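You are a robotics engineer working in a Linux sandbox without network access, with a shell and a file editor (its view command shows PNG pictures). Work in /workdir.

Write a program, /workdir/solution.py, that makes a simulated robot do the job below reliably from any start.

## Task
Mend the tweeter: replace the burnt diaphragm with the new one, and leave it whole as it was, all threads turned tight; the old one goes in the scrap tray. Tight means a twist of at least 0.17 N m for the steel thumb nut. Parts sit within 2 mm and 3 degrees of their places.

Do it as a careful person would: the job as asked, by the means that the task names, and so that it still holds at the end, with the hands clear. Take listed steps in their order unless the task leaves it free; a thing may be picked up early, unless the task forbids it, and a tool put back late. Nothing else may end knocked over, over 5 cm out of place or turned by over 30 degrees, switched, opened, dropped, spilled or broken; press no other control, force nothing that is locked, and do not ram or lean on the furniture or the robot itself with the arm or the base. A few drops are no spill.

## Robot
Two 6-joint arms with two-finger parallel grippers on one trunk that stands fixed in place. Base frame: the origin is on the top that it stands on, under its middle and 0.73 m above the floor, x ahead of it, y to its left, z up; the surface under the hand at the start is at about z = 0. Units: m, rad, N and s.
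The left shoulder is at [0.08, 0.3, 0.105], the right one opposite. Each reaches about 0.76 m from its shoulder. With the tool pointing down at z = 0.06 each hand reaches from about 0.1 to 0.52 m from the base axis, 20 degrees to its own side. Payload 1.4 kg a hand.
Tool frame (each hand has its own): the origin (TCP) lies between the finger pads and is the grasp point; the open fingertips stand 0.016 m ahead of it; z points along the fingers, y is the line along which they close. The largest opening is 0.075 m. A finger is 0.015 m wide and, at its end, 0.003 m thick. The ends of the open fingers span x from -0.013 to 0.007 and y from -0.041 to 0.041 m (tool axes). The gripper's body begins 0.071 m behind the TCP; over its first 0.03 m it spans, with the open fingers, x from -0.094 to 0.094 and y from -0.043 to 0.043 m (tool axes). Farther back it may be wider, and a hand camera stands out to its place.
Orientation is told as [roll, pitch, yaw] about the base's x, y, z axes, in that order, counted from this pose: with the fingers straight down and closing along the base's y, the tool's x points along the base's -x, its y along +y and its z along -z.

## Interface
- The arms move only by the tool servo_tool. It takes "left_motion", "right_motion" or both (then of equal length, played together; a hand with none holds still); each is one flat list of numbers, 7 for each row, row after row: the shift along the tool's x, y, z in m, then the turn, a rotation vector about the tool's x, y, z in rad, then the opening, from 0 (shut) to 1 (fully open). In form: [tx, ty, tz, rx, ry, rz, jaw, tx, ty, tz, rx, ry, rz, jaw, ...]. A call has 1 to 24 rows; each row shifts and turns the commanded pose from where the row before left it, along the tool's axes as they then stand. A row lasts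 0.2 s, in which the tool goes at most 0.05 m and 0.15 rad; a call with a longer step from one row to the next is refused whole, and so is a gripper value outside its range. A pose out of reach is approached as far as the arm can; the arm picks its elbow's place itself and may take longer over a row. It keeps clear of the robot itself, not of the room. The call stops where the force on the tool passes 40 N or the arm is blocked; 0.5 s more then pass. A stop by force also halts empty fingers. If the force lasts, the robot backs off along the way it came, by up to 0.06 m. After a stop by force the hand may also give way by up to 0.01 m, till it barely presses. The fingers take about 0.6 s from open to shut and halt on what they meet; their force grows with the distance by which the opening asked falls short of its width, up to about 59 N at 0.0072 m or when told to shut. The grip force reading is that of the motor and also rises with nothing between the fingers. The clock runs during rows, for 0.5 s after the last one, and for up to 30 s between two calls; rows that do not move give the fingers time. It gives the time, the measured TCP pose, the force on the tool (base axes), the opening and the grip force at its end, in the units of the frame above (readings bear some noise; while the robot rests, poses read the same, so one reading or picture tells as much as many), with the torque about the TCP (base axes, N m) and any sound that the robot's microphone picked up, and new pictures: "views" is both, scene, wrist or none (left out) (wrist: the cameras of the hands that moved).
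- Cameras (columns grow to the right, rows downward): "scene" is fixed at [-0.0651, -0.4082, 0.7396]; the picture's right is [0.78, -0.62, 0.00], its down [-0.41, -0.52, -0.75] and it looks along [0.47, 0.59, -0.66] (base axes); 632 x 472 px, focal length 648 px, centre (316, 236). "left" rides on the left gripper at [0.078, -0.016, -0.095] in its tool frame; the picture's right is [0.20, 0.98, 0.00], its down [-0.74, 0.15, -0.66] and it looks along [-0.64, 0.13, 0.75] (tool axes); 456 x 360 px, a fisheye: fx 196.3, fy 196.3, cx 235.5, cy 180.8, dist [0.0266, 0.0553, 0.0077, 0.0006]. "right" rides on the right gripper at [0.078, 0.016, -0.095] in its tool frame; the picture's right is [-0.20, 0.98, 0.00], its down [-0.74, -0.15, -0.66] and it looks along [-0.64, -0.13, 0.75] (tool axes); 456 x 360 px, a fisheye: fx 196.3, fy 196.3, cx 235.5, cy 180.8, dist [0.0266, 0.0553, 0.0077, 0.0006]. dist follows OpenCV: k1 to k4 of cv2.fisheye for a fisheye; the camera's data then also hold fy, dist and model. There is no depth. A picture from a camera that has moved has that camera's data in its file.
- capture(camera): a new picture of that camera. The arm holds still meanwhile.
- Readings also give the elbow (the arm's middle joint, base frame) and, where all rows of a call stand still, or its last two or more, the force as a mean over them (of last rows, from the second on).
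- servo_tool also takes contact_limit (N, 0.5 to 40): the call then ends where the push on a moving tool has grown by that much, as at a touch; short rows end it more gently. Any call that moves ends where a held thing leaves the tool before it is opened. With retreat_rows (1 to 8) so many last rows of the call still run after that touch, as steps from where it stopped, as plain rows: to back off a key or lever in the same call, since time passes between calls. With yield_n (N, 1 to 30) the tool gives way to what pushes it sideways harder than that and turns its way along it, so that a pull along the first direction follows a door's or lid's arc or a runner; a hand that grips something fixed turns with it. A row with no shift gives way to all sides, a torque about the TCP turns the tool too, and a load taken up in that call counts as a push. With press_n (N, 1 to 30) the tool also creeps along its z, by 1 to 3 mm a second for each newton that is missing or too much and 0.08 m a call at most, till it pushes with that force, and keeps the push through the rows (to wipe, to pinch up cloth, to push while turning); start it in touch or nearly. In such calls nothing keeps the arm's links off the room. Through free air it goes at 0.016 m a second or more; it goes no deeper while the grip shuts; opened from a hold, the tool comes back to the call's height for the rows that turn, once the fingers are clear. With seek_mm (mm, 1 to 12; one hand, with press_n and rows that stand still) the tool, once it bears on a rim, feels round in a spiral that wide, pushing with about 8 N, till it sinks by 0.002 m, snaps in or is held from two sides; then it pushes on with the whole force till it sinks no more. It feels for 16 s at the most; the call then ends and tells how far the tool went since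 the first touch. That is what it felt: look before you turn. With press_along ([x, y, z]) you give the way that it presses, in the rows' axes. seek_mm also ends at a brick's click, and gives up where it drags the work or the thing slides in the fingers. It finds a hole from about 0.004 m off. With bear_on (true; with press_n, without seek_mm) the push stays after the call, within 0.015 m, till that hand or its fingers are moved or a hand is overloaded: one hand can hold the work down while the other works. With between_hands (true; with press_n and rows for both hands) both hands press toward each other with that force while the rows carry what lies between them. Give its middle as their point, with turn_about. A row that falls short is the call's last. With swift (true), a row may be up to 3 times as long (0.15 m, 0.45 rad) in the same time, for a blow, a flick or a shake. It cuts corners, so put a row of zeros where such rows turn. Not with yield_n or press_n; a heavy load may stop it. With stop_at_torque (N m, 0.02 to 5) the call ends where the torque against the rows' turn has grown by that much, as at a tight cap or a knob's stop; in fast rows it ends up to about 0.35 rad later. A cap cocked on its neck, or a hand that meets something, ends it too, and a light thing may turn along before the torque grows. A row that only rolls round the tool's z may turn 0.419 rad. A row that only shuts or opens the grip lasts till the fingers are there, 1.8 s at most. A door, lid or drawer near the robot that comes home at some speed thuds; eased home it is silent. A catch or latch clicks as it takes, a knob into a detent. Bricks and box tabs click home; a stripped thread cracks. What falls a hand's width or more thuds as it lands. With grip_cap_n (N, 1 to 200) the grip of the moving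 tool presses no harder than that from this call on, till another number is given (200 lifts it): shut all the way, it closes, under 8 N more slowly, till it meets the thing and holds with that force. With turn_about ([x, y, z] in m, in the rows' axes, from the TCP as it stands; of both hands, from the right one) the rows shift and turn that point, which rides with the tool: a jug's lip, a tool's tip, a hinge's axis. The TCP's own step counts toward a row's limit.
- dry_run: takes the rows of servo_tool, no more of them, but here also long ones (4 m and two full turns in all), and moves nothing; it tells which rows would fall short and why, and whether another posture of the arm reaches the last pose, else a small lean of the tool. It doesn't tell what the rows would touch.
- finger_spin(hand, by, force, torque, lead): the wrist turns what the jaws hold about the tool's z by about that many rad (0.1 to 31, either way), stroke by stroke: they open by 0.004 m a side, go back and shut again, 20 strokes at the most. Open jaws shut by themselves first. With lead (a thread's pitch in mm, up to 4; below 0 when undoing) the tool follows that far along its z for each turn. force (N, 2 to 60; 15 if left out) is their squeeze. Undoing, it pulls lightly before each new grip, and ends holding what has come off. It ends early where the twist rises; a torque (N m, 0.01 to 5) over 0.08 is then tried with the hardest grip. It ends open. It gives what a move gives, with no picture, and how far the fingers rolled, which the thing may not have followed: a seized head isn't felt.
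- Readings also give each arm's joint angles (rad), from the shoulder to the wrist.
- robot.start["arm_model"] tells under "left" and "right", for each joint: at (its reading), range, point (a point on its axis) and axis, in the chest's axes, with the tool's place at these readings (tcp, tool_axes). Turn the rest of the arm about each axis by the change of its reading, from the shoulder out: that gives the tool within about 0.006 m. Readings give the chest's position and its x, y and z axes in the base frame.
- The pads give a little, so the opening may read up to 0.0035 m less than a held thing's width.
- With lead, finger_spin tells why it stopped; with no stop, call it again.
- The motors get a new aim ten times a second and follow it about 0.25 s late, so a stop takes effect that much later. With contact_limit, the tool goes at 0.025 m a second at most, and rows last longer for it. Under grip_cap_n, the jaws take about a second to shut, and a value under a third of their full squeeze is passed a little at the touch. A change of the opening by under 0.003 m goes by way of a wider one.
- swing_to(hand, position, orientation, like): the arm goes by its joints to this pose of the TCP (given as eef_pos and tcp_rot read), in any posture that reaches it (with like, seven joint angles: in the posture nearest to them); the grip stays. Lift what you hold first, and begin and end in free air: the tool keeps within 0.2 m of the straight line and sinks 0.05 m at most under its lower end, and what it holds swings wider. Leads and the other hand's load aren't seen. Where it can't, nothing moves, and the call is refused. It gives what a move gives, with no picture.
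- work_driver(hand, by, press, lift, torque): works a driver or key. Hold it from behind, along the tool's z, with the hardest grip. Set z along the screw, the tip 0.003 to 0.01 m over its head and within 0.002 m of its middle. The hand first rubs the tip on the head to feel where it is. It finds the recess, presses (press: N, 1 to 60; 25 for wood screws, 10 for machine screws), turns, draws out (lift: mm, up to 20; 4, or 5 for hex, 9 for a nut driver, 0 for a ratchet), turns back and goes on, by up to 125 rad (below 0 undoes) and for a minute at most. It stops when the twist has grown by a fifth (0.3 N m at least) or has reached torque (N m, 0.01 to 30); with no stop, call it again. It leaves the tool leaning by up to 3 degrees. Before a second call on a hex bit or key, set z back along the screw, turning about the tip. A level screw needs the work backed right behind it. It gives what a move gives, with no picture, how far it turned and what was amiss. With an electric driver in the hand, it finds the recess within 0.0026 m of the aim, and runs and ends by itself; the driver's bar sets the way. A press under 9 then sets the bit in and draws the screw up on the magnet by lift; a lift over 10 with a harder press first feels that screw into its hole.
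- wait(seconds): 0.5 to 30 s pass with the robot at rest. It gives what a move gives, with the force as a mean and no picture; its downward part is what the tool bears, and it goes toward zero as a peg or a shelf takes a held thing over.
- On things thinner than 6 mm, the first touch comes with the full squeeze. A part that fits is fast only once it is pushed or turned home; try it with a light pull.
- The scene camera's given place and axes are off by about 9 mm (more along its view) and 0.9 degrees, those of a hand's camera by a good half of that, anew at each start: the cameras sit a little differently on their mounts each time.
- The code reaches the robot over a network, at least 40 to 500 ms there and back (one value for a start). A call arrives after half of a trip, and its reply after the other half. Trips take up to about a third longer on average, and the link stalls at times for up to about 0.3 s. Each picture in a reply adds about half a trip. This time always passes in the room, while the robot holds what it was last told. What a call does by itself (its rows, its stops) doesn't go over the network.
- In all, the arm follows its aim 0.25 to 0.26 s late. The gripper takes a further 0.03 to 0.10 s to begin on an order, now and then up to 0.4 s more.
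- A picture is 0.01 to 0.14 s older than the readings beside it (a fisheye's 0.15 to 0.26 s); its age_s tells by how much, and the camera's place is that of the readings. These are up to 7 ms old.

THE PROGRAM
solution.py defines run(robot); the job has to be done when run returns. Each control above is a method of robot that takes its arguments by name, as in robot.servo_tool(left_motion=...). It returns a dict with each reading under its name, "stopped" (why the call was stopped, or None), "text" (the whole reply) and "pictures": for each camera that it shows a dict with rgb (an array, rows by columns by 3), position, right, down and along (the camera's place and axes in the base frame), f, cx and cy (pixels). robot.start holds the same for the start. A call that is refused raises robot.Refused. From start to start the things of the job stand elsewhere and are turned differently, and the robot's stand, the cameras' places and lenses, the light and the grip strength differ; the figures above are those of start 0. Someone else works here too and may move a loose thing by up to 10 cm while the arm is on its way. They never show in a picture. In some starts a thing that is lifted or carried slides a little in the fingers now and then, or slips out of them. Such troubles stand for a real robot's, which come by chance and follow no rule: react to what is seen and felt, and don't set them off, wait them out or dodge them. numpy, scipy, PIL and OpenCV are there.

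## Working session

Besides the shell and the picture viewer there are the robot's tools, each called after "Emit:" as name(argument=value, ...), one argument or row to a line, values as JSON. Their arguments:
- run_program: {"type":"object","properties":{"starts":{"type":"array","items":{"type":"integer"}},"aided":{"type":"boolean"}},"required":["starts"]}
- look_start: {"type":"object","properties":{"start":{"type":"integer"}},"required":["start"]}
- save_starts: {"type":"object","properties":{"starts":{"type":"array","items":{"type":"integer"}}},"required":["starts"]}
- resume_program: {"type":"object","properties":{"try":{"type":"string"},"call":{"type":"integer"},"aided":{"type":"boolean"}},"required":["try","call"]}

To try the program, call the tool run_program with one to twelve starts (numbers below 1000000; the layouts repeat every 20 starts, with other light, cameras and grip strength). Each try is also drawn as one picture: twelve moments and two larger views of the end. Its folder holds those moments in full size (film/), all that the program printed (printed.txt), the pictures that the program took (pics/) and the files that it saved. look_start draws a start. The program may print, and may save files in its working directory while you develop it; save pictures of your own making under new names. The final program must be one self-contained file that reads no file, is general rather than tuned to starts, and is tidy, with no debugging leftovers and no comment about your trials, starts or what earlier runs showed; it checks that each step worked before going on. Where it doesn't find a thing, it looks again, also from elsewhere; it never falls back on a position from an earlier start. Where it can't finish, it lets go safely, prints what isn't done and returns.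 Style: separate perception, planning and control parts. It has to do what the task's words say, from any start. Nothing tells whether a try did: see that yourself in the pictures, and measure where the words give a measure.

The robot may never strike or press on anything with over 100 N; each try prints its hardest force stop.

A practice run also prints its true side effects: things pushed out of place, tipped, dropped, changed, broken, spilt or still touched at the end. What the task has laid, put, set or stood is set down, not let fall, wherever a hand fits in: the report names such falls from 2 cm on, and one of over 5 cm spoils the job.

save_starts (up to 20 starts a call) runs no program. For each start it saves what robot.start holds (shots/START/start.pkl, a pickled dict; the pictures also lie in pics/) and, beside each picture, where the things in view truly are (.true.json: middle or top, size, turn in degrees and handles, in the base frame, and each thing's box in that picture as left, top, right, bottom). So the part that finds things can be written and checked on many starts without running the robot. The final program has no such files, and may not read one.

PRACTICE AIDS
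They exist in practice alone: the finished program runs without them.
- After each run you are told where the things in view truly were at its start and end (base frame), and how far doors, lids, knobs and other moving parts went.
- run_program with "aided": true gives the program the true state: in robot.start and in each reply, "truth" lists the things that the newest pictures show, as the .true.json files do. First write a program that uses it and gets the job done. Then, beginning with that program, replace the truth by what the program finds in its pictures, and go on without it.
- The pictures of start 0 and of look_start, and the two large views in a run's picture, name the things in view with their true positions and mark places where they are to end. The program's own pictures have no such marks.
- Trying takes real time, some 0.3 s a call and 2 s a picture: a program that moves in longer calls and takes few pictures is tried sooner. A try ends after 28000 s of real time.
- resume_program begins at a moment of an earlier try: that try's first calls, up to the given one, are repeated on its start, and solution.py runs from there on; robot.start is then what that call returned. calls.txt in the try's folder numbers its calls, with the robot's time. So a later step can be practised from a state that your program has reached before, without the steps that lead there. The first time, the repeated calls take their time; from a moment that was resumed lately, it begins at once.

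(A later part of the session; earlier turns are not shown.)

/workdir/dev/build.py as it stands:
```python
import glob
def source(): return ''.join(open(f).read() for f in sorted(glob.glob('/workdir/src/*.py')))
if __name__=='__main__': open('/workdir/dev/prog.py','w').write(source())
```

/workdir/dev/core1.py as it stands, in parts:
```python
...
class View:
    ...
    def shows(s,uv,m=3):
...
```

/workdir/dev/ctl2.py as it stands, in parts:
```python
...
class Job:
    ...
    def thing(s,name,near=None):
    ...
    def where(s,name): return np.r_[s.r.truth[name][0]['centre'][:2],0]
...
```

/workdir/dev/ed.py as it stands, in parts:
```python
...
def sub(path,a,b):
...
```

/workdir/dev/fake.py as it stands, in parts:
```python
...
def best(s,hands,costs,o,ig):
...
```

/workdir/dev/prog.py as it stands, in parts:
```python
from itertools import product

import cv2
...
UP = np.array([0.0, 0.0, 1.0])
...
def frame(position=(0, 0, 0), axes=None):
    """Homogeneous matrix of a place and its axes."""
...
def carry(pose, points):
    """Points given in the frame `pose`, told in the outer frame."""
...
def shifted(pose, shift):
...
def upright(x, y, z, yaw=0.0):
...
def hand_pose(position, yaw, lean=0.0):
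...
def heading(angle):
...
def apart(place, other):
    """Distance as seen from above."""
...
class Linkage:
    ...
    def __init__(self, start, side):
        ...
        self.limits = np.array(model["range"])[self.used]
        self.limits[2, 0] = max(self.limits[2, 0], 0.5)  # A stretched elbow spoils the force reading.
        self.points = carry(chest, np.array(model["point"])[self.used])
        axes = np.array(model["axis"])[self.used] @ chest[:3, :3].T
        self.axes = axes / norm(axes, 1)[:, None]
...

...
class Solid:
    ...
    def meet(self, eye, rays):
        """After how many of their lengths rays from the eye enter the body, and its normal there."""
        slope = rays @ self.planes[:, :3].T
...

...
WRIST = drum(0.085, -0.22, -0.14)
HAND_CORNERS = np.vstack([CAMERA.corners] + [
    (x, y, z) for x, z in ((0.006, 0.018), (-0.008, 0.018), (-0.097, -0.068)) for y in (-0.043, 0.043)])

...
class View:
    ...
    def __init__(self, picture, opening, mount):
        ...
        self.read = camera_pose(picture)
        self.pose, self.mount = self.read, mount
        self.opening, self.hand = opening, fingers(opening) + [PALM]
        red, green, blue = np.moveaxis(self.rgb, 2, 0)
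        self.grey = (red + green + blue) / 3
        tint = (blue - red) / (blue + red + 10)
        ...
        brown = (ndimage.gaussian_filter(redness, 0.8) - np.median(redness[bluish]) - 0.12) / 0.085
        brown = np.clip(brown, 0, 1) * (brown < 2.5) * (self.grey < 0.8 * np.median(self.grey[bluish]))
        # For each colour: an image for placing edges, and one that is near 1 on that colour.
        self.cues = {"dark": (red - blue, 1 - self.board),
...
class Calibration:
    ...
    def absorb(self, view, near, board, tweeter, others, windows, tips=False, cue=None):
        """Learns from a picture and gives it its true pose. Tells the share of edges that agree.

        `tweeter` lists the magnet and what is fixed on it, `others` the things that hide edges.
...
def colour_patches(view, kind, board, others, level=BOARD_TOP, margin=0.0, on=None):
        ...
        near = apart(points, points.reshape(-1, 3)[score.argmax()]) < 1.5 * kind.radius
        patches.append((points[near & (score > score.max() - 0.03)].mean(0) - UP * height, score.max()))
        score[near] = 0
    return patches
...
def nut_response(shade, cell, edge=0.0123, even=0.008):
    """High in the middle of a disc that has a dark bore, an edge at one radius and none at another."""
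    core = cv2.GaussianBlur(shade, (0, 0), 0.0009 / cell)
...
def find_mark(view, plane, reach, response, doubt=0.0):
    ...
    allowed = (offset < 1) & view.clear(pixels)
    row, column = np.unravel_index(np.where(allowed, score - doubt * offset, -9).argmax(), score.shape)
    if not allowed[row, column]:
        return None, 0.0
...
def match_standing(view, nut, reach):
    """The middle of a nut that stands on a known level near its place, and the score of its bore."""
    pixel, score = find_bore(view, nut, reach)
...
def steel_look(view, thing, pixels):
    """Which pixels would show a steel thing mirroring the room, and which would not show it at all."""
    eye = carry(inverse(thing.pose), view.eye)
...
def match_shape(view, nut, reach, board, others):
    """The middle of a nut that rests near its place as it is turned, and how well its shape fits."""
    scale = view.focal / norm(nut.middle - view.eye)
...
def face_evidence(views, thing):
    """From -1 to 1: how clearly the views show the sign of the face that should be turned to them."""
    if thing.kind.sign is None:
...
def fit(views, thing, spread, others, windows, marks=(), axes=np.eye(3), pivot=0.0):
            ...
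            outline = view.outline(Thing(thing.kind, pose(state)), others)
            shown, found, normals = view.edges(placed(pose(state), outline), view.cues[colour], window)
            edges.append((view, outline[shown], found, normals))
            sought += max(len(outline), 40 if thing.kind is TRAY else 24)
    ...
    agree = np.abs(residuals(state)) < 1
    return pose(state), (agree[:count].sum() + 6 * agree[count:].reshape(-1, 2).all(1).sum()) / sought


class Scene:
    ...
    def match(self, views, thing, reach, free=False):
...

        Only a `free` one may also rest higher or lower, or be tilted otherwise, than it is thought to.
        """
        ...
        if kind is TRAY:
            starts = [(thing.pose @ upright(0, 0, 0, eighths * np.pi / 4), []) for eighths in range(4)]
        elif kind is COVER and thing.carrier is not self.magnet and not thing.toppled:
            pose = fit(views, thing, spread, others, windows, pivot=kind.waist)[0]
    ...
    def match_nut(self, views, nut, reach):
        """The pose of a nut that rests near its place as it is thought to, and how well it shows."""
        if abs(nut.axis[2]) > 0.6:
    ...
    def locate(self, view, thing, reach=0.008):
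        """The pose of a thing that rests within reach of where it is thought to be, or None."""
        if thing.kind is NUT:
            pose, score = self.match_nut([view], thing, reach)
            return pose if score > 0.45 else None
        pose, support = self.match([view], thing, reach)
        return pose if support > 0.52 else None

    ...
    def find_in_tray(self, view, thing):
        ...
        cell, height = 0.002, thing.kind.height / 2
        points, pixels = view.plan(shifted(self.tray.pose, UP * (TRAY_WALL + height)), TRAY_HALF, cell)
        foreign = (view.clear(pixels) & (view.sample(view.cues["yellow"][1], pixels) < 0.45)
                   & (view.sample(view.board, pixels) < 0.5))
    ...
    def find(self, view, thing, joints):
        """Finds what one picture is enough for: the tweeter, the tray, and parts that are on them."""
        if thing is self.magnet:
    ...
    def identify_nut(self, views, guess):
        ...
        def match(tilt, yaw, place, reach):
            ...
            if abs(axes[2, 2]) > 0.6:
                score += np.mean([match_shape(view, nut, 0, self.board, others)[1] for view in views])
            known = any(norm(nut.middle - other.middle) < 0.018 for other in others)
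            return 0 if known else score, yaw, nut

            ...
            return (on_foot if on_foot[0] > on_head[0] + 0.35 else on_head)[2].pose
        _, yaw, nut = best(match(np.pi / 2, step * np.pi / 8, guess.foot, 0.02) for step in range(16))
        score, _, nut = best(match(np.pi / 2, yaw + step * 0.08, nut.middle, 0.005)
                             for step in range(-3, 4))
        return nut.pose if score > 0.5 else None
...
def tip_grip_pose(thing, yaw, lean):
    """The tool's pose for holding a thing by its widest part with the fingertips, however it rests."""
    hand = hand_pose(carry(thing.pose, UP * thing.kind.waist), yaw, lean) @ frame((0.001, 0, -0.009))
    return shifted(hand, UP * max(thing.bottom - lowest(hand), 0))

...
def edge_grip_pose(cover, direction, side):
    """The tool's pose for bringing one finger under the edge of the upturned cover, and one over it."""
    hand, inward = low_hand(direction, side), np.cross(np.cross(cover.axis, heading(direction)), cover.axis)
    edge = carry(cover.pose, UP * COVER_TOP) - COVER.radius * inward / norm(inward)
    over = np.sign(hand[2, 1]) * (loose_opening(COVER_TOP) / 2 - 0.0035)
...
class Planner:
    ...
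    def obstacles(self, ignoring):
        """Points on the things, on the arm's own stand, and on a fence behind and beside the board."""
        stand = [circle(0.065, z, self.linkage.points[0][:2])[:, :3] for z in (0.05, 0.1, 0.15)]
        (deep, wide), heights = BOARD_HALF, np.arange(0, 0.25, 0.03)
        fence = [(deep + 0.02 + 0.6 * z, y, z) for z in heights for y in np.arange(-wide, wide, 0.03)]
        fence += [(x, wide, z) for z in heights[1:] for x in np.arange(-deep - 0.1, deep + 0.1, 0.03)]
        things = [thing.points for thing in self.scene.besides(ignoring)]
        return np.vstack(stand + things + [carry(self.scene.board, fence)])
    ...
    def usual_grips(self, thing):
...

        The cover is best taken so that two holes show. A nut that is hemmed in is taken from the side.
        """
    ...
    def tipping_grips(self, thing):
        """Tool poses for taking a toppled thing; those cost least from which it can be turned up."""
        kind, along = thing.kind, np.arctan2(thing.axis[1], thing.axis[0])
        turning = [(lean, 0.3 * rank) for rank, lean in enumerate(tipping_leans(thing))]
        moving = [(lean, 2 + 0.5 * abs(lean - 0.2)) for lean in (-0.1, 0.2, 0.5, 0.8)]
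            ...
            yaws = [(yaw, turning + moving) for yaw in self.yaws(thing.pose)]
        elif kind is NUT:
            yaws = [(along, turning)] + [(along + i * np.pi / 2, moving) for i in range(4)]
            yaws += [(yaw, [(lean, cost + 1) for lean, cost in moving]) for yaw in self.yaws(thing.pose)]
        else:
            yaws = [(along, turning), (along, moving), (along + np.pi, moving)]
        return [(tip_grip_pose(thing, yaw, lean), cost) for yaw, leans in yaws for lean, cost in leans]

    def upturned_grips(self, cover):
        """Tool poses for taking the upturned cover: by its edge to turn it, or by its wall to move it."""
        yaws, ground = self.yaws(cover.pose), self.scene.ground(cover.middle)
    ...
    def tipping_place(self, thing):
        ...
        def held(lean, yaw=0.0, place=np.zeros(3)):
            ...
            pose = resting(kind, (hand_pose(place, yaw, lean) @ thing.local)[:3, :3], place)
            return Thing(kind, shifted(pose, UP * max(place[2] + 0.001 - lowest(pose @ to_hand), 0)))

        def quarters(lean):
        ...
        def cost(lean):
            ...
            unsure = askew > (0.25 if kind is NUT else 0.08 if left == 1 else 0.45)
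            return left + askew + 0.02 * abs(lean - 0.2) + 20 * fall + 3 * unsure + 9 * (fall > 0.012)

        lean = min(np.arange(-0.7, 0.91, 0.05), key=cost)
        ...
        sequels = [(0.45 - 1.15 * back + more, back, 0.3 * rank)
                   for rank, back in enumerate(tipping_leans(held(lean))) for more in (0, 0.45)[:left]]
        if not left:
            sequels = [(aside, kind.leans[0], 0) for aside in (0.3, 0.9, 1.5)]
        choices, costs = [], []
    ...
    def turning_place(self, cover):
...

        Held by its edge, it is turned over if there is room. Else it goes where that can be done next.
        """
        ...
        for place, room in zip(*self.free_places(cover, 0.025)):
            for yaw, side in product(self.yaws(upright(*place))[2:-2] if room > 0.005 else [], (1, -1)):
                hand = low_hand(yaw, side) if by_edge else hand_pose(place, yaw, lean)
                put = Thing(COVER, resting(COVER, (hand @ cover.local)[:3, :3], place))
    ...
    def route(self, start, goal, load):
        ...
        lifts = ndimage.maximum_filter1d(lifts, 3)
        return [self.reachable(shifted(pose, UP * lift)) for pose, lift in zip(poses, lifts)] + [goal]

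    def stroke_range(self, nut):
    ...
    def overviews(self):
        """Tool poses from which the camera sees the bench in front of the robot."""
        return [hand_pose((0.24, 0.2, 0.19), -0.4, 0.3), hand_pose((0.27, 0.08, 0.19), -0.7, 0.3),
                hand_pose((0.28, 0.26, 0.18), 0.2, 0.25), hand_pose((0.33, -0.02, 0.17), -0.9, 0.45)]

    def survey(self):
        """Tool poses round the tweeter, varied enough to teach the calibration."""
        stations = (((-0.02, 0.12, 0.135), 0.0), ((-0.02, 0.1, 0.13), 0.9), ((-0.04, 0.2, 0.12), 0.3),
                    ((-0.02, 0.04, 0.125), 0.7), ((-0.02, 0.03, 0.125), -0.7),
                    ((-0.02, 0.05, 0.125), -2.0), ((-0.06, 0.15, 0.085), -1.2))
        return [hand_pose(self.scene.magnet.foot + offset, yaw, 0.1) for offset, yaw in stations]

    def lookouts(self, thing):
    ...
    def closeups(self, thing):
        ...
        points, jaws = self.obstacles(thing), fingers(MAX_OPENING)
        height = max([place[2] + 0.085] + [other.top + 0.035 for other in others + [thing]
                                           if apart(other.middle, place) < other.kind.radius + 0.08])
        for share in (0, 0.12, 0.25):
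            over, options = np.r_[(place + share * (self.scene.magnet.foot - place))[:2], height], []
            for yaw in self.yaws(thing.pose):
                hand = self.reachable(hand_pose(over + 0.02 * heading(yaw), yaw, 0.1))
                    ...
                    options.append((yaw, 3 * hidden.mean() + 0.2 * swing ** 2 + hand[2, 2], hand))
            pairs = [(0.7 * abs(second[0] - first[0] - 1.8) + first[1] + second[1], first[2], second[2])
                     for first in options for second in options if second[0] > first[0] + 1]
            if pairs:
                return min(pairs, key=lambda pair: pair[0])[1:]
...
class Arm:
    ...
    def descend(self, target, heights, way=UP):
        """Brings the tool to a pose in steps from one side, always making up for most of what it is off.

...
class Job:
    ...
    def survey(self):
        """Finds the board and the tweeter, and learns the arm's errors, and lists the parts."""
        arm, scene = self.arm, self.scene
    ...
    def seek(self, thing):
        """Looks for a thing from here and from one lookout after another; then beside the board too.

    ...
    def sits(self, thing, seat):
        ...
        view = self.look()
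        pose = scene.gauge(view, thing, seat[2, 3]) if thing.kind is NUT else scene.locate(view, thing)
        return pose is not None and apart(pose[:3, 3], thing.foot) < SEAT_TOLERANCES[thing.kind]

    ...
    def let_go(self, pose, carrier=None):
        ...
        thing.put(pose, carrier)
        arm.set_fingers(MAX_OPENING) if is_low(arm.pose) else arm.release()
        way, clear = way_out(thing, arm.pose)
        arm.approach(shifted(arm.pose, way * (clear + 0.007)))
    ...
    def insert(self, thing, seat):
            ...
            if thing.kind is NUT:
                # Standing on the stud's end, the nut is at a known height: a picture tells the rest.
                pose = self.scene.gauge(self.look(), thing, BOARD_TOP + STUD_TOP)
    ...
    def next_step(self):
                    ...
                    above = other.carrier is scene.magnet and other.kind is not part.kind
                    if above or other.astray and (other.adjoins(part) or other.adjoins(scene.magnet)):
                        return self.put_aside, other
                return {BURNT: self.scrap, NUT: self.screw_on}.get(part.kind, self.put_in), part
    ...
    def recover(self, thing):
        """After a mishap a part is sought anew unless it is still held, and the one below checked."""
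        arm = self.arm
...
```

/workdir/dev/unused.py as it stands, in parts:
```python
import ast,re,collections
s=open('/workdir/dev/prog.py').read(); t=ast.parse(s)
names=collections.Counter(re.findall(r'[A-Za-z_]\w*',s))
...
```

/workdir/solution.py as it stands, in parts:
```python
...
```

```bash
cd /workdir; cat > /tmp/tidy.py <<'E'
import sys; sys.path.insert(0,'/workdir/dev')
from ed import *
sub(A,'from itertools import product\n','''"""Replaces a tweeter's burnt diaphragm with the left hand, guided by that hand's camera.

The nuts are undone and parked, then the rear cover and the damper cap. The burnt diaphragm goes
into the scrap tray, the new one onto the magnet, and the parts are put back and screwed tight.

    Perception  tells where the hand and the things are (View, Calibration, Scene).
    Planning    chooses grips, resting places, lookouts and ways (Planner).
    Control     moves the arm (Arm).
    The job     picks the step that is due, does it, and checks it (Job).

Lengths are in metres and angles in radians; a pose is a homogeneous matrix in the base frame.
"""

from itertools import product
''')
sub(A,'''        self.limits[2, 0] = max(self.limits[2, 0], 0.5)  # A stretched elbow spoils the force reading.
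''','''        # A stretched elbow spoils the force reading.
        self.limits[2, 0] = max(self.limits[2, 0], 0.5)
''')
sub(B,'"""After how many of their lengths rays from the eye enter the body, and its normal there."""','"""After how many of their lengths rays enter the body, and its normal there."""')
sub(B,'''HAND_CORNERS = np.vstack([CAMERA.corners] + [
    (x, y, z) for x, z in ((0.006, 0.018), (-0.008, 0.018), (-0.097, -0.068)) for y in (-0.043, 0.043)])''',
'''HAND_PROFILE = ((0.006, 0.018), (-0.008, 0.018), (-0.097, -0.068))
HAND_CORNERS = np.vstack([CAMERA.corners]
                         + [(x, y, z) for x, z in HAND_PROFILE for y in (-0.043, 0.043)])''')
sub(C,'''        brown = np.clip(brown, 0, 1) * (brown < 2.5) * (self.grey < 0.8 * np.median(self.grey[bluish]))
''','''        dim = self.grey < 0.8 * np.median(self.grey[bluish])
        brown = np.clip(brown, 0, 1) * (brown < 2.5) * dim
''')
sub(C,'''        patches.append((points[near & (score > score.max() - 0.03)].mean(0) - UP * height, score.max()))
''','''        middle = points[near & (score > score.max() - 0.03)].mean(0)
        patches.append((middle - UP * height, score.max()))
''')
sub(C,'"""High in the middle of a disc that has a dark bore, an edge at one radius and none at another."""','"""High in the middle of a disc with a dark bore, an edge at one radius and none at another."""')
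sub(C,'''    row, column = np.unravel_index(np.where(allowed, score - doubt * offset, -9).argmax(), score.shape)
''','''    merit = np.where(allowed, score - doubt * offset, -9)
    row, column = np.unravel_index(merit.argmax(), merit.shape)
''')
sub(C,'"""The middle of a nut that stands on a known level near its place, and the score of its bore."""','"""The middle of a nut that stands on a known level near its place, and its bore\'s score."""')
sub(C,'"""Which pixels would show a steel thing mirroring the room, and which would not show it at all."""','"""Which pixels would show a steel thing mirroring the room, and which would not show it."""')
sub(C,'"""The middle of a nut that rests near its place as it is turned, and how well its shape fits."""','"""The middle of a nut that rests near its place, and how well its shape fits there."""')
sub(C,'"""From -1 to 1: how clearly the views show the sign of the face that should be turned to them."""','"""From -1 to 1: how clearly the views show the sign of the face that should look at them."""')
sub(C,'''            shown, found, normals = view.edges(placed(pose(state), outline), view.cues[colour], window)
''','''            rim = placed(pose(state), outline)
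            shown, found, normals = view.edges(rim, view.cues[colour], window)
''')
sub(C,'''    return pose(state), (agree[:count].sum() + 6 * agree[count:].reshape(-1, 2).all(1).sum()) / sought
''','''    marks_met = agree[count:].reshape(-1, 2).all(1).sum()
    return pose(state), (agree[:count].sum() + 6 * marks_met) / sought
''')
sub(C,'Only a `free` one may also rest higher or lower, or be tilted otherwise, than it is thought to.','Only a `free` one may also rest at another height or tilt than it is thought to.')
sub(C,'''            starts = [(thing.pose @ upright(0, 0, 0, eighths * np.pi / 4), []) for eighths in range(4)]
''','''            starts = [(thing.pose @ upright(0, 0, 0, step * np.pi / 4), []) for step in range(4)]
''')
sub(C,'"""The pose of a nut that rests near its place as it is thought to, and how well it shows."""','"""The pose of a nut that rests near its place, tilted as thought, and how well it shows."""'.replace('tilted as thought, and how well it shows','as it is turned, and how well it shows'))
sub(C,'''        points, pixels = view.plan(shifted(self.tray.pose, UP * (TRAY_WALL + height)), TRAY_HALF, cell)
''','''        plane = shifted(self.tray.pose, UP * (TRAY_WALL + height))
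        points, pixels = view.plan(plane, TRAY_HALF, cell)
''')
sub(C,'"""Finds what one picture is enough for: the tweeter, the tray, and parts that are on them."""','"""Finds what one picture is enough for: the tweeter, the tray, and parts on them."""')
sub(C,'''                score += np.mean([match_shape(view, nut, 0, self.board, others)[1] for view in views])
''','''                score += np.mean([match_shape(view, nut, 0, self.board, others)[1]
                                  for view in views])
''')
sub(C,'''        _, yaw, nut = best(match(np.pi / 2, step * np.pi / 8, guess.foot, 0.02) for step in range(16))
''','''        _, yaw, nut = best(match(np.pi / 2, step * np.pi / 8, guess.foot, 0.02)
                           for step in range(16))
''')
sub(D,'''"""The tool's pose for holding a thing by its widest part with the fingertips, however it rests."""
    hand = hand_pose(carry(thing.pose, UP * thing.kind.waist), yaw, lean) @ frame((0.001, 0, -0.009))
''','''"""The tool's pose for holding a thing's widest part with the fingertips, however it rests."""
    waist = carry(thing.pose, UP * thing.kind.waist)
    hand = hand_pose(waist, yaw, lean) @ frame((0.001, 0, -0.009))
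''')
sub(D,'''"""The tool's pose for bringing one finger under the edge of the upturned cover, and one over it."""
    hand, inward = low_hand(direction, side), np.cross(np.cross(cover.axis, heading(direction)), cover.axis)
''','''"""The tool's pose with one finger under the edge of the upturned cover, and one over it."""
    hand = low_hand(direction, side)
    inward = np.cross(np.cross(cover.axis, heading(direction)), cover.axis)
''')
sub(D,'"""Points on the things, on the arm\'s own stand, and on a fence behind and beside the board."""','"""Points on the things, on the arm\'s stand, and on a fence behind and beside the board."""')
sub(D,'''        fence = [(deep + 0.02 + 0.6 * z, y, z) for z in heights for y in np.arange(-wide, wide, 0.03)]
        fence += [(x, wide, z) for z in heights[1:] for x in np.arange(-deep - 0.1, deep + 0.1, 0.03)]
''','''        across, along = np.arange(-wide, wide, 0.03), np.arange(-deep - 0.1, deep + 0.1, 0.03)
        fence = [(deep + 0.02 + 0.6 * z, y, z) for z in heights for y in across]
        fence += [(x, wide, z) for z in heights[1:] for x in along]
''')
sub(D,'The cover is best taken so that two holes show. A nut that is hemmed in is taken from the side.','The cover is best taken so that two holes show, a hemmed-in nut from the side.')
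sub(D,'''"""Tool poses for taking a toppled thing; those cost least from which it can be turned up."""
        kind, along = thing.kind, np.arctan2(thing.axis[1], thing.axis[0])
''','''"""Tool poses for taking a toppled thing; the cheapest let it be turned up."""
        along = np.arctan2(thing.axis[1], thing.axis[0])
''')
sub(D,'''        elif kind is NUT:
            yaws = [(along, turning)] + [(along + i * np.pi / 2, moving) for i in range(4)]
            yaws += [(yaw, [(lean, cost + 1) for lean, cost in moving]) for yaw in self.yaws(thing.pose)]
''','''        elif thing.kind is NUT:
            slanting = [(lean, cost + 1) for lean, cost in moving]
            yaws = [(along, turning)] + [(along + i * np.pi / 2, moving) for i in range(4)]
            yaws += [(yaw, slanting) for yaw in self.yaws(thing.pose)]
''')
sub(D,'''        return [(tip_grip_pose(thing, yaw, lean), cost) for yaw, leans in yaws for lean, cost in leans]
''','''        return [(tip_grip_pose(thing, yaw, lean), cost)
                for yaw, leans in yaws for lean, cost in leans]
''')
sub(D,'"""Tool poses for taking the upturned cover: by its edge to turn it, or by its wall to move it."""','"""Tool poses for taking the upturned cover: by the edge to turn, by the wall to move it."""'.replace('by the edge to turn, by the wall to move it','by the edge to turn it, or by the wall'))
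sub(D,'''            return Thing(kind, shifted(pose, UP * max(place[2] + 0.001 - lowest(pose @ to_hand), 0)))
''','''            lift = max(place[2] + 0.001 - lowest(pose @ to_hand), 0)
            return Thing(kind, shifted(pose, UP * lift))
''')
sub(D,'''            return left + askew + 0.02 * abs(lean - 0.2) + 20 * fall + 3 * unsure + 9 * (fall > 0.012)
''','''            risk = 3 * unsure + 20 * fall + 9 * (fall > 0.012)
            return left + askew + risk + 0.02 * abs(lean - 0.2)
''')
sub(D,'''                   for rank, back in enumerate(tipping_leans(held(lean))) for more in (0, 0.45)[:left]]
''','''                   for rank, back in enumerate(tipping_leans(held(lean)))
                   for more in (0, 0.45)[:left]]
''')
sub(D,'Held by its edge, it is turned over if there is room. Else it goes where that can be done next.','Held by its edge, it is turned over if there is room. Else it goes where there is room.')
sub(D,'''            for yaw, side in product(self.yaws(upright(*place))[2:-2] if room > 0.005 else [], (1, -1)):
''','''            yaws = self.yaws(upright(*place))[2:-2] if room > 0.005 else []
            for yaw, side in product(yaws, (1, -1)):
''')
sub(D,'''        return [self.reachable(shifted(pose, UP * lift)) for pose, lift in zip(poses, lifts)] + [goal]
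''','''        way = [self.reachable(shifted(pose, UP * lift)) for pose, lift in zip(poses, lifts)]
        return way + [goal]
''')
sub(D,'''        return [hand_pose((0.24, 0.2, 0.19), -0.4, 0.3), hand_pose((0.27, 0.08, 0.19), -0.7, 0.3),
                hand_pose((0.28, 0.26, 0.18), 0.2, 0.25), hand_pose((0.33, -0.02, 0.17), -0.9, 0.45)]
''','''        return [hand_pose((0.24, 0.2, 0.19), -0.4, 0.3),
                hand_pose((0.27, 0.08, 0.19), -0.7, 0.3),
                hand_pose((0.28, 0.26, 0.18), 0.2, 0.25),
                hand_pose((0.33, -0.02, 0.17), -0.9, 0.45)]
''')
sub(D,'''        stations = (((-0.02, 0.12, 0.135), 0.0), ((-0.02, 0.1, 0.13), 0.9), ((-0.04, 0.2, 0.12), 0.3),
                    ((-0.02, 0.04, 0.125), 0.7), ((-0.02, 0.03, 0.125), -0.7),
                    ((-0.02, 0.05, 0.125), -2.0), ((-0.06, 0.15, 0.085), -1.2))
''','''        stations = (((-0.02, 0.12, 0.135), 0.0), ((-0.02, 0.1, 0.13), 0.9),
                    ((-0.04, 0.2, 0.12), 0.3), ((-0.02, 0.04, 0.125), 0.7),
                    ((-0.02, 0.03, 0.125), -0.7), ((-0.02, 0.05, 0.125), -2.0),
                    ((-0.06, 0.15, 0.085), -1.2))
''')
sub(D,'''        height = max([place[2] + 0.085] + [other.top + 0.035 for other in others + [thing]
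                                           if apart(other.middle, place) < other.kind.radius + 0.08])
        for share in (0, 0.12, 0.25):
            over, options = np.r_[(place + share * (self.scene.magnet.foot - place))[:2], height], []
''','''        tops = [other.top for other in others + [thing]
                if apart(other.middle, place) < other.kind.radius + 0.08]
        height = max(place[2] + 0.085, max(tops) + 0.035)
        for share in (0, 0.12, 0.25):
            over = np.r_[(place + share * (self.scene.magnet.foot - place))[:2], height]
            options = []
''')
sub(D,'''            pairs = [(0.7 * abs(second[0] - first[0] - 1.8) + first[1] + second[1], first[2], second[2])
                     for first in options for second in options if second[0] > first[0] + 1]
''','''            pairs = [(0.7 * abs(next_yaw - yaw - 1.8) + cost + next_cost, hand, next_hand)
                     for (yaw, cost, hand), (next_yaw, next_cost, next_hand)
                     in product(options, options) if next_yaw > yaw + 1]
''')
sub(E,'"""Brings the tool to a pose in steps from one side, always making up for most of what it is off.','"""Brings the tool to a pose in steps from one side, making up for most of what it is off.')
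sub(F,'"""Looks for a thing from here and from one lookout after another; then beside the board too.','"""Looks for a thing from here and from one lookout after another, then beside the board.')
sub(F,'''        pose = scene.gauge(view, thing, seat[2, 3]) if thing.kind is NUT else scene.locate(view, thing)
''','''        if thing.kind is NUT:
            pose = scene.gauge(view, thing, seat[2, 3])
        else:
            pose = scene.locate(view, thing)
''')
sub(F,"# Standing on the stud's end, the nut is at a known height: a picture tells the rest.","# On the stud's end the nut is at a known height, so a picture tells the rest.")
sub(F,'''                    if above or other.astray and (other.adjoins(part) or other.adjoins(scene.magnet)):
''','''                    near = other.adjoins(part) or other.adjoins(scene.magnet)
                    if above or other.astray and near:
''')
sub(F,'"""After a mishap a part is sought anew unless it is still held, and the one below checked."""','"""After a mishap a part is sought anew unless it is held, and the one below is checked."""')
sub(F,'''        arm.set_fingers(MAX_OPENING) if is_low(arm.pose) else arm.release()
''','''        if is_low(arm.pose):
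            arm.set_fingers(MAX_OPENING)
        else:
            arm.release()
''')
sub(F,'"""Finds the board and the tweeter, and learns the arm\'s errors, and lists the parts."""','"""Finds the board and the tweeter, learns the arm\'s errors, and lists the parts."""')
sub(C,'''        """Learns from a picture and gives it its true pose. Tells the share of edges that agree.
''','''        """Learns from a picture and gives it its true pose. Tells how far the tweeter has shifted.
''')
sub(C,'''        self.pose, self.mount = self.read, mount
''','''        self.pose, self.mount = self.read, mount
        # How many edge points bear the pose out, and how many were sought.
        self.board_support = self.tweeter_support = 0, 0
''')
E
python3 /tmp/tidy.py && python3 dev/build.py && awk 'length>100 {print FILENAME":"FNR":"$0}' src/*.py; python3 dev/unused.py; cd /tmp && python3 /workdir/dev/fake.py | tail -2; cat /workdir/dev/wrap.py | head -80
```

```text
unused def run
The tweeter is mended.
356 679.1000000000166 10.700733423233032
"""Development only: runs the built program with logging, and compares its beliefs with the truth."""
import sys,os,time,traceback,types,pickle
import numpy as np
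from rec import Rec
NAMES={'thumb nut':'steel thumb nut','damper cap':'yellow damper cap','magnet':'horn tweeter magnet'}
def f(a,k=1000,n=1): return ' '.join(f'{x*k:.{n}f}' for x in np.ravel(a))
def go(robot,source=None,resume=None,hook=None):
    P=types.ModuleType('prog');sys.modules['prog']=P;src=source or open('/workdir/dev/prog.py').read();open('prog_used.py','w').write(src);exec(compile(src,'prog_used.py','exec'),P.__dict__)
    r=Rec(robot,resume);S=open('sum.txt','w',buffering=1);J=[None];clock=[0]
    def say(*a): print(*a,file=S);r.say('   >',*a)
    def W():
        s=J[0].scene;m=r.truth['horn tweeter magnet'][0]
        return P.upright(*s.magnet.foot[:2],0,P.yaw_of(s.board))@P.inverse(P.upright(*m['centre'][:2],0))
    def err(t,pose=None):
        T=r.truth.get(NAMES.get(t.kind.name,t.kind.name))
        if not T or 'horn tweeter magnet' not in r.truth: return ''
        pose=t.pose if pose is None else pose;w=W();c=P.carry(P.inverse(w),P.carry(pose,P.UP*t.kind.height/2));x=min(T,key=lambda x:np.linalg.norm(x['centre']-c))
        o=f"e[{f(c-x['centre'])}] z{x['foot_top_z'][0]*1000:.0f}"+(f" TILT{x['tilt']}" if x['tilt']>1 else '')
        if t.kind is P.COVER: o+=' dy%.1f'%np.degrees(P.wrap(P.yaw_of(P.inverse(w)@pose)-np.radians(x['yaw']+90),2*np.pi/3))
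        if t.kind is P.NUT and abs(x['foot_top_z'][0]-0.078)<0.006: o+=' yaw%.0f'%x['yaw']
        return o
    def after(cls,name,fn):
        old=getattr(cls,name)
        def new(self,*a,**k):
            res=old(self,*a,**k);fn(self,res,*a,**k);return res
        setattr(cls,name,new)
    def before(cls,name,fn):
        old=getattr(cls,name)
        def new(self,*a,**k):
            fn(self,*a,**k);return old(self,*a,**k)
        new.__name__=name
        setattr(cls,name,new)
    after(P.Job,'__init__',lambda s,res,*a:J.__setitem__(0,s))
    def noted(s,res,reply): clock[0]=reply['clock']
    after(P.Arm,'note',noted)
    def played(s,res,*a,**k):
        z=s.pose[:3,2];r.say('     at',f(s.pose[:3,3]),'yaw %.2f'%P.hand_yaw(s.pose),'lag',f(P.gap(s.aim,s.pose)[:3]),err(s.load) if s.load else '')
        if res and 'torque' not in res: say(f'#{r.n} STOP',res[:150])
    after(P.Arm,'play',played)
    B=open('beliefs.pkl','wb')
    def looked(s,v,**k):
        sc=s.scene;pickle.dump(dict(n=r.n,cam=v.pose,mount=v.mount,opening=v.opening,truth=dict(r.truth),board=sc.board,magnet=sc.magnet.pose,lost=[t.lost for t in sc.things],
            things=[(t.kind.name,t.pose,'arm' if t.carrier is s.arm else 'magnet' if t.carrier is sc.magnet else 'tray' if t.carrier else None) for t in sc.things]),B);B.flush()
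        r.say(f'     look #{r.n} b{v.board_support[0]}/{v.board_support[1]} t{v.tweeter_support[0]}/{v.tweeter_support[1]}')
        if v.tweeter_support[1]>20 and v.tweeter_support[0]<0.6*v.tweeter_support[1] or v.board_support[1]>20 and v.board_support[0]<0.6*v.board_support[1]: say(f'#{r.n} WEAK b{v.board_support[0]}/{v.board_support[1]} t{v.tweeter_support[0]}/{v.tweeter_support[1]}')
    after(P.Job,'look',looked)
    last=[0];ofit=P.fit
    def fit(*a,**k):
        res=ofit(*a,**k);last[0]=max(last[0],res[1]);return res
    P.fit=fit
    after(P.Scene,'match_nut',lambda s,res,*a,**k:last.__setitem__(0,max(last[0],res[1])))
    def sup(v=None):
        x=last[0];last[0]=0;return '%.2f'%x
    after(P.Scene,'locate',lambda s,res,v,t,*a,**k:say(f'#{r.n} loc',t.kind.name.split()[-1][:5],sup(v),'NONE '+err(t) if res is None else f"d[{f((res-t.pose)[:2,3])}] "+err(t,res)+(' axis '+f(res[:3,2],1,2) if res[2,2]<0.99 else '')))
    after(P.Scene,'in_hand',lambda s,res,v,t,*a,**k:say(f'#{r.n} held',sup(v),'NONE '+err(t) if res is None else f"d[{f(P.gap(res,t.pose)[:3])}|{f(P.gap(res,t.pose)[3:],57.3)}] "+err(t,res)))
    after(P.Scene,'gauge',lambda s,res,v,t,h:say(f'#{r.n} gauge',sup(),'NONE' if res is None else f"d[{f((res-t.pose)[:3,3])}] "+err(t,res)))
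    after(P.Scene,'find',lambda s,res,v,t,j:say(f'#{r.n} found',t.kind.name,f(t.middle,1000,0),sup(),err(t)) if res else None)
    after(P.Scene,'identify',lambda s,res,v,t:say(f'#{r.n} ident',t.kind.name,'guess',f(t.foot,1000,0),sup(),'NONE '+err(t) if res is None else 'axis '+f(res[:3,2],1,2)+' '+err(t,res)))
    after(P.Planner,'closeups',lambda s,res,t:None if res else say(f'#{r.n} no closeups',f(t.foot,1000,0)))
    after(P.Job,'sits',lambda s,res,t,*a:say(f'#{r.n} sits',res,err(t)))
    def surveyed(s,res):
        c=s.scene.calibration;say('survey board',f(s.scene.board[:2,3]),f(P.yaw_of(s.scene.board),57.3),'studs',f(np.array(s.scene.stud_turns)-P.yaw_of(s.scene.board),57.3),'magnet',f(P.carry(P.inverse(s.scene.board),s.scene.magnet.foot)[:2]),'mount',f(c.state[c.MOUNT]))
    after(P.Job,'survey',surveyed)
    for name in ('put_aside','scrap','put_in','screw_on'):
        before(P.Job,name,lambda s,t,*a,name=name:say(f'== #{r.n} t{clock[0]:.0f} {name} {t.kind.name} at',f(t.foot,1000,0)))
    after(P.Job,'take',lambda s,res,t:say(f'#{r.n} taken o{s.arm.opening} g{s.arm.grip_force} yaw%.2f lean%.2f'%(P.hand_yaw(s.arm.pose),P.hand_lean(s.arm.pose)),err(t)))
    after(P.Job,'press',lambda s,res,*a,**k:say(f'#{r.n} press',f(P.gap(s.arm.pose,a[0])[:3]),err(s.arm.load) if s.arm.load else ''))
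    after(P.Job,'insert',lambda s,res,t,*a,**k:say(f'#{r.n} inserted',err(t)))
    after(P.Job,'unscrew',lambda s,res,t:say(f'#{r.n} off g{s.arm.grip_force}',err(t)))
    def stroked(s,res,nut,*a,**k):
        (say if 'stop_at_torque' in k else r.say)(f'#{r.n} stroke g{s.arm.grip_force:.0f} T{s.arm.torque}',(res or '')[:18],err(nut))
    after(P.Job,'stroke',stroked)
    def printed(*a):
        print(*a);e=sys.exc_info()[1]
        say(f'!! #{r.n}',*a,'' if e is None or isinstance(e,P.Trouble) else 'CRASH '+' | '.join(l.strip() for l in traceback.format_exc().split('\n') if 'prog_used' in l)[-400:]+repr(e))
    P.print=printed
    def dump(s,*a):
        sc=s.scene;c=sc.calibration
        pickle.dump(dict(n=r.n,state=c.state,cov=c.covariance,board=sc.board,magnet=sc.magnet.pose,done=[t in s.done for t in sc.things],turns=sc.stud_turns,command=s.arm.command,asked=s.arm.asked,
            things=[(t.kind.name,t.local,None if t.carrier is None else 'magnet' if t.carrier is sc.magnet else 'tray' if t.carrier is sc.tray else 'arm',getattr(t,'lost',False)) for t in sc.things]),open(f'state{r.n}.pkl','wb'))
```

```bash
cd /workdir; cp dev/prog.py solution.py; cp dev/prog.py bak/solution_024.py; cp -r src bak/src_024; python3 -c "import solution; print(solution.run)"; rm -rf __pycache__
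```

```text
<function run at 0x7f39116d7100>
```

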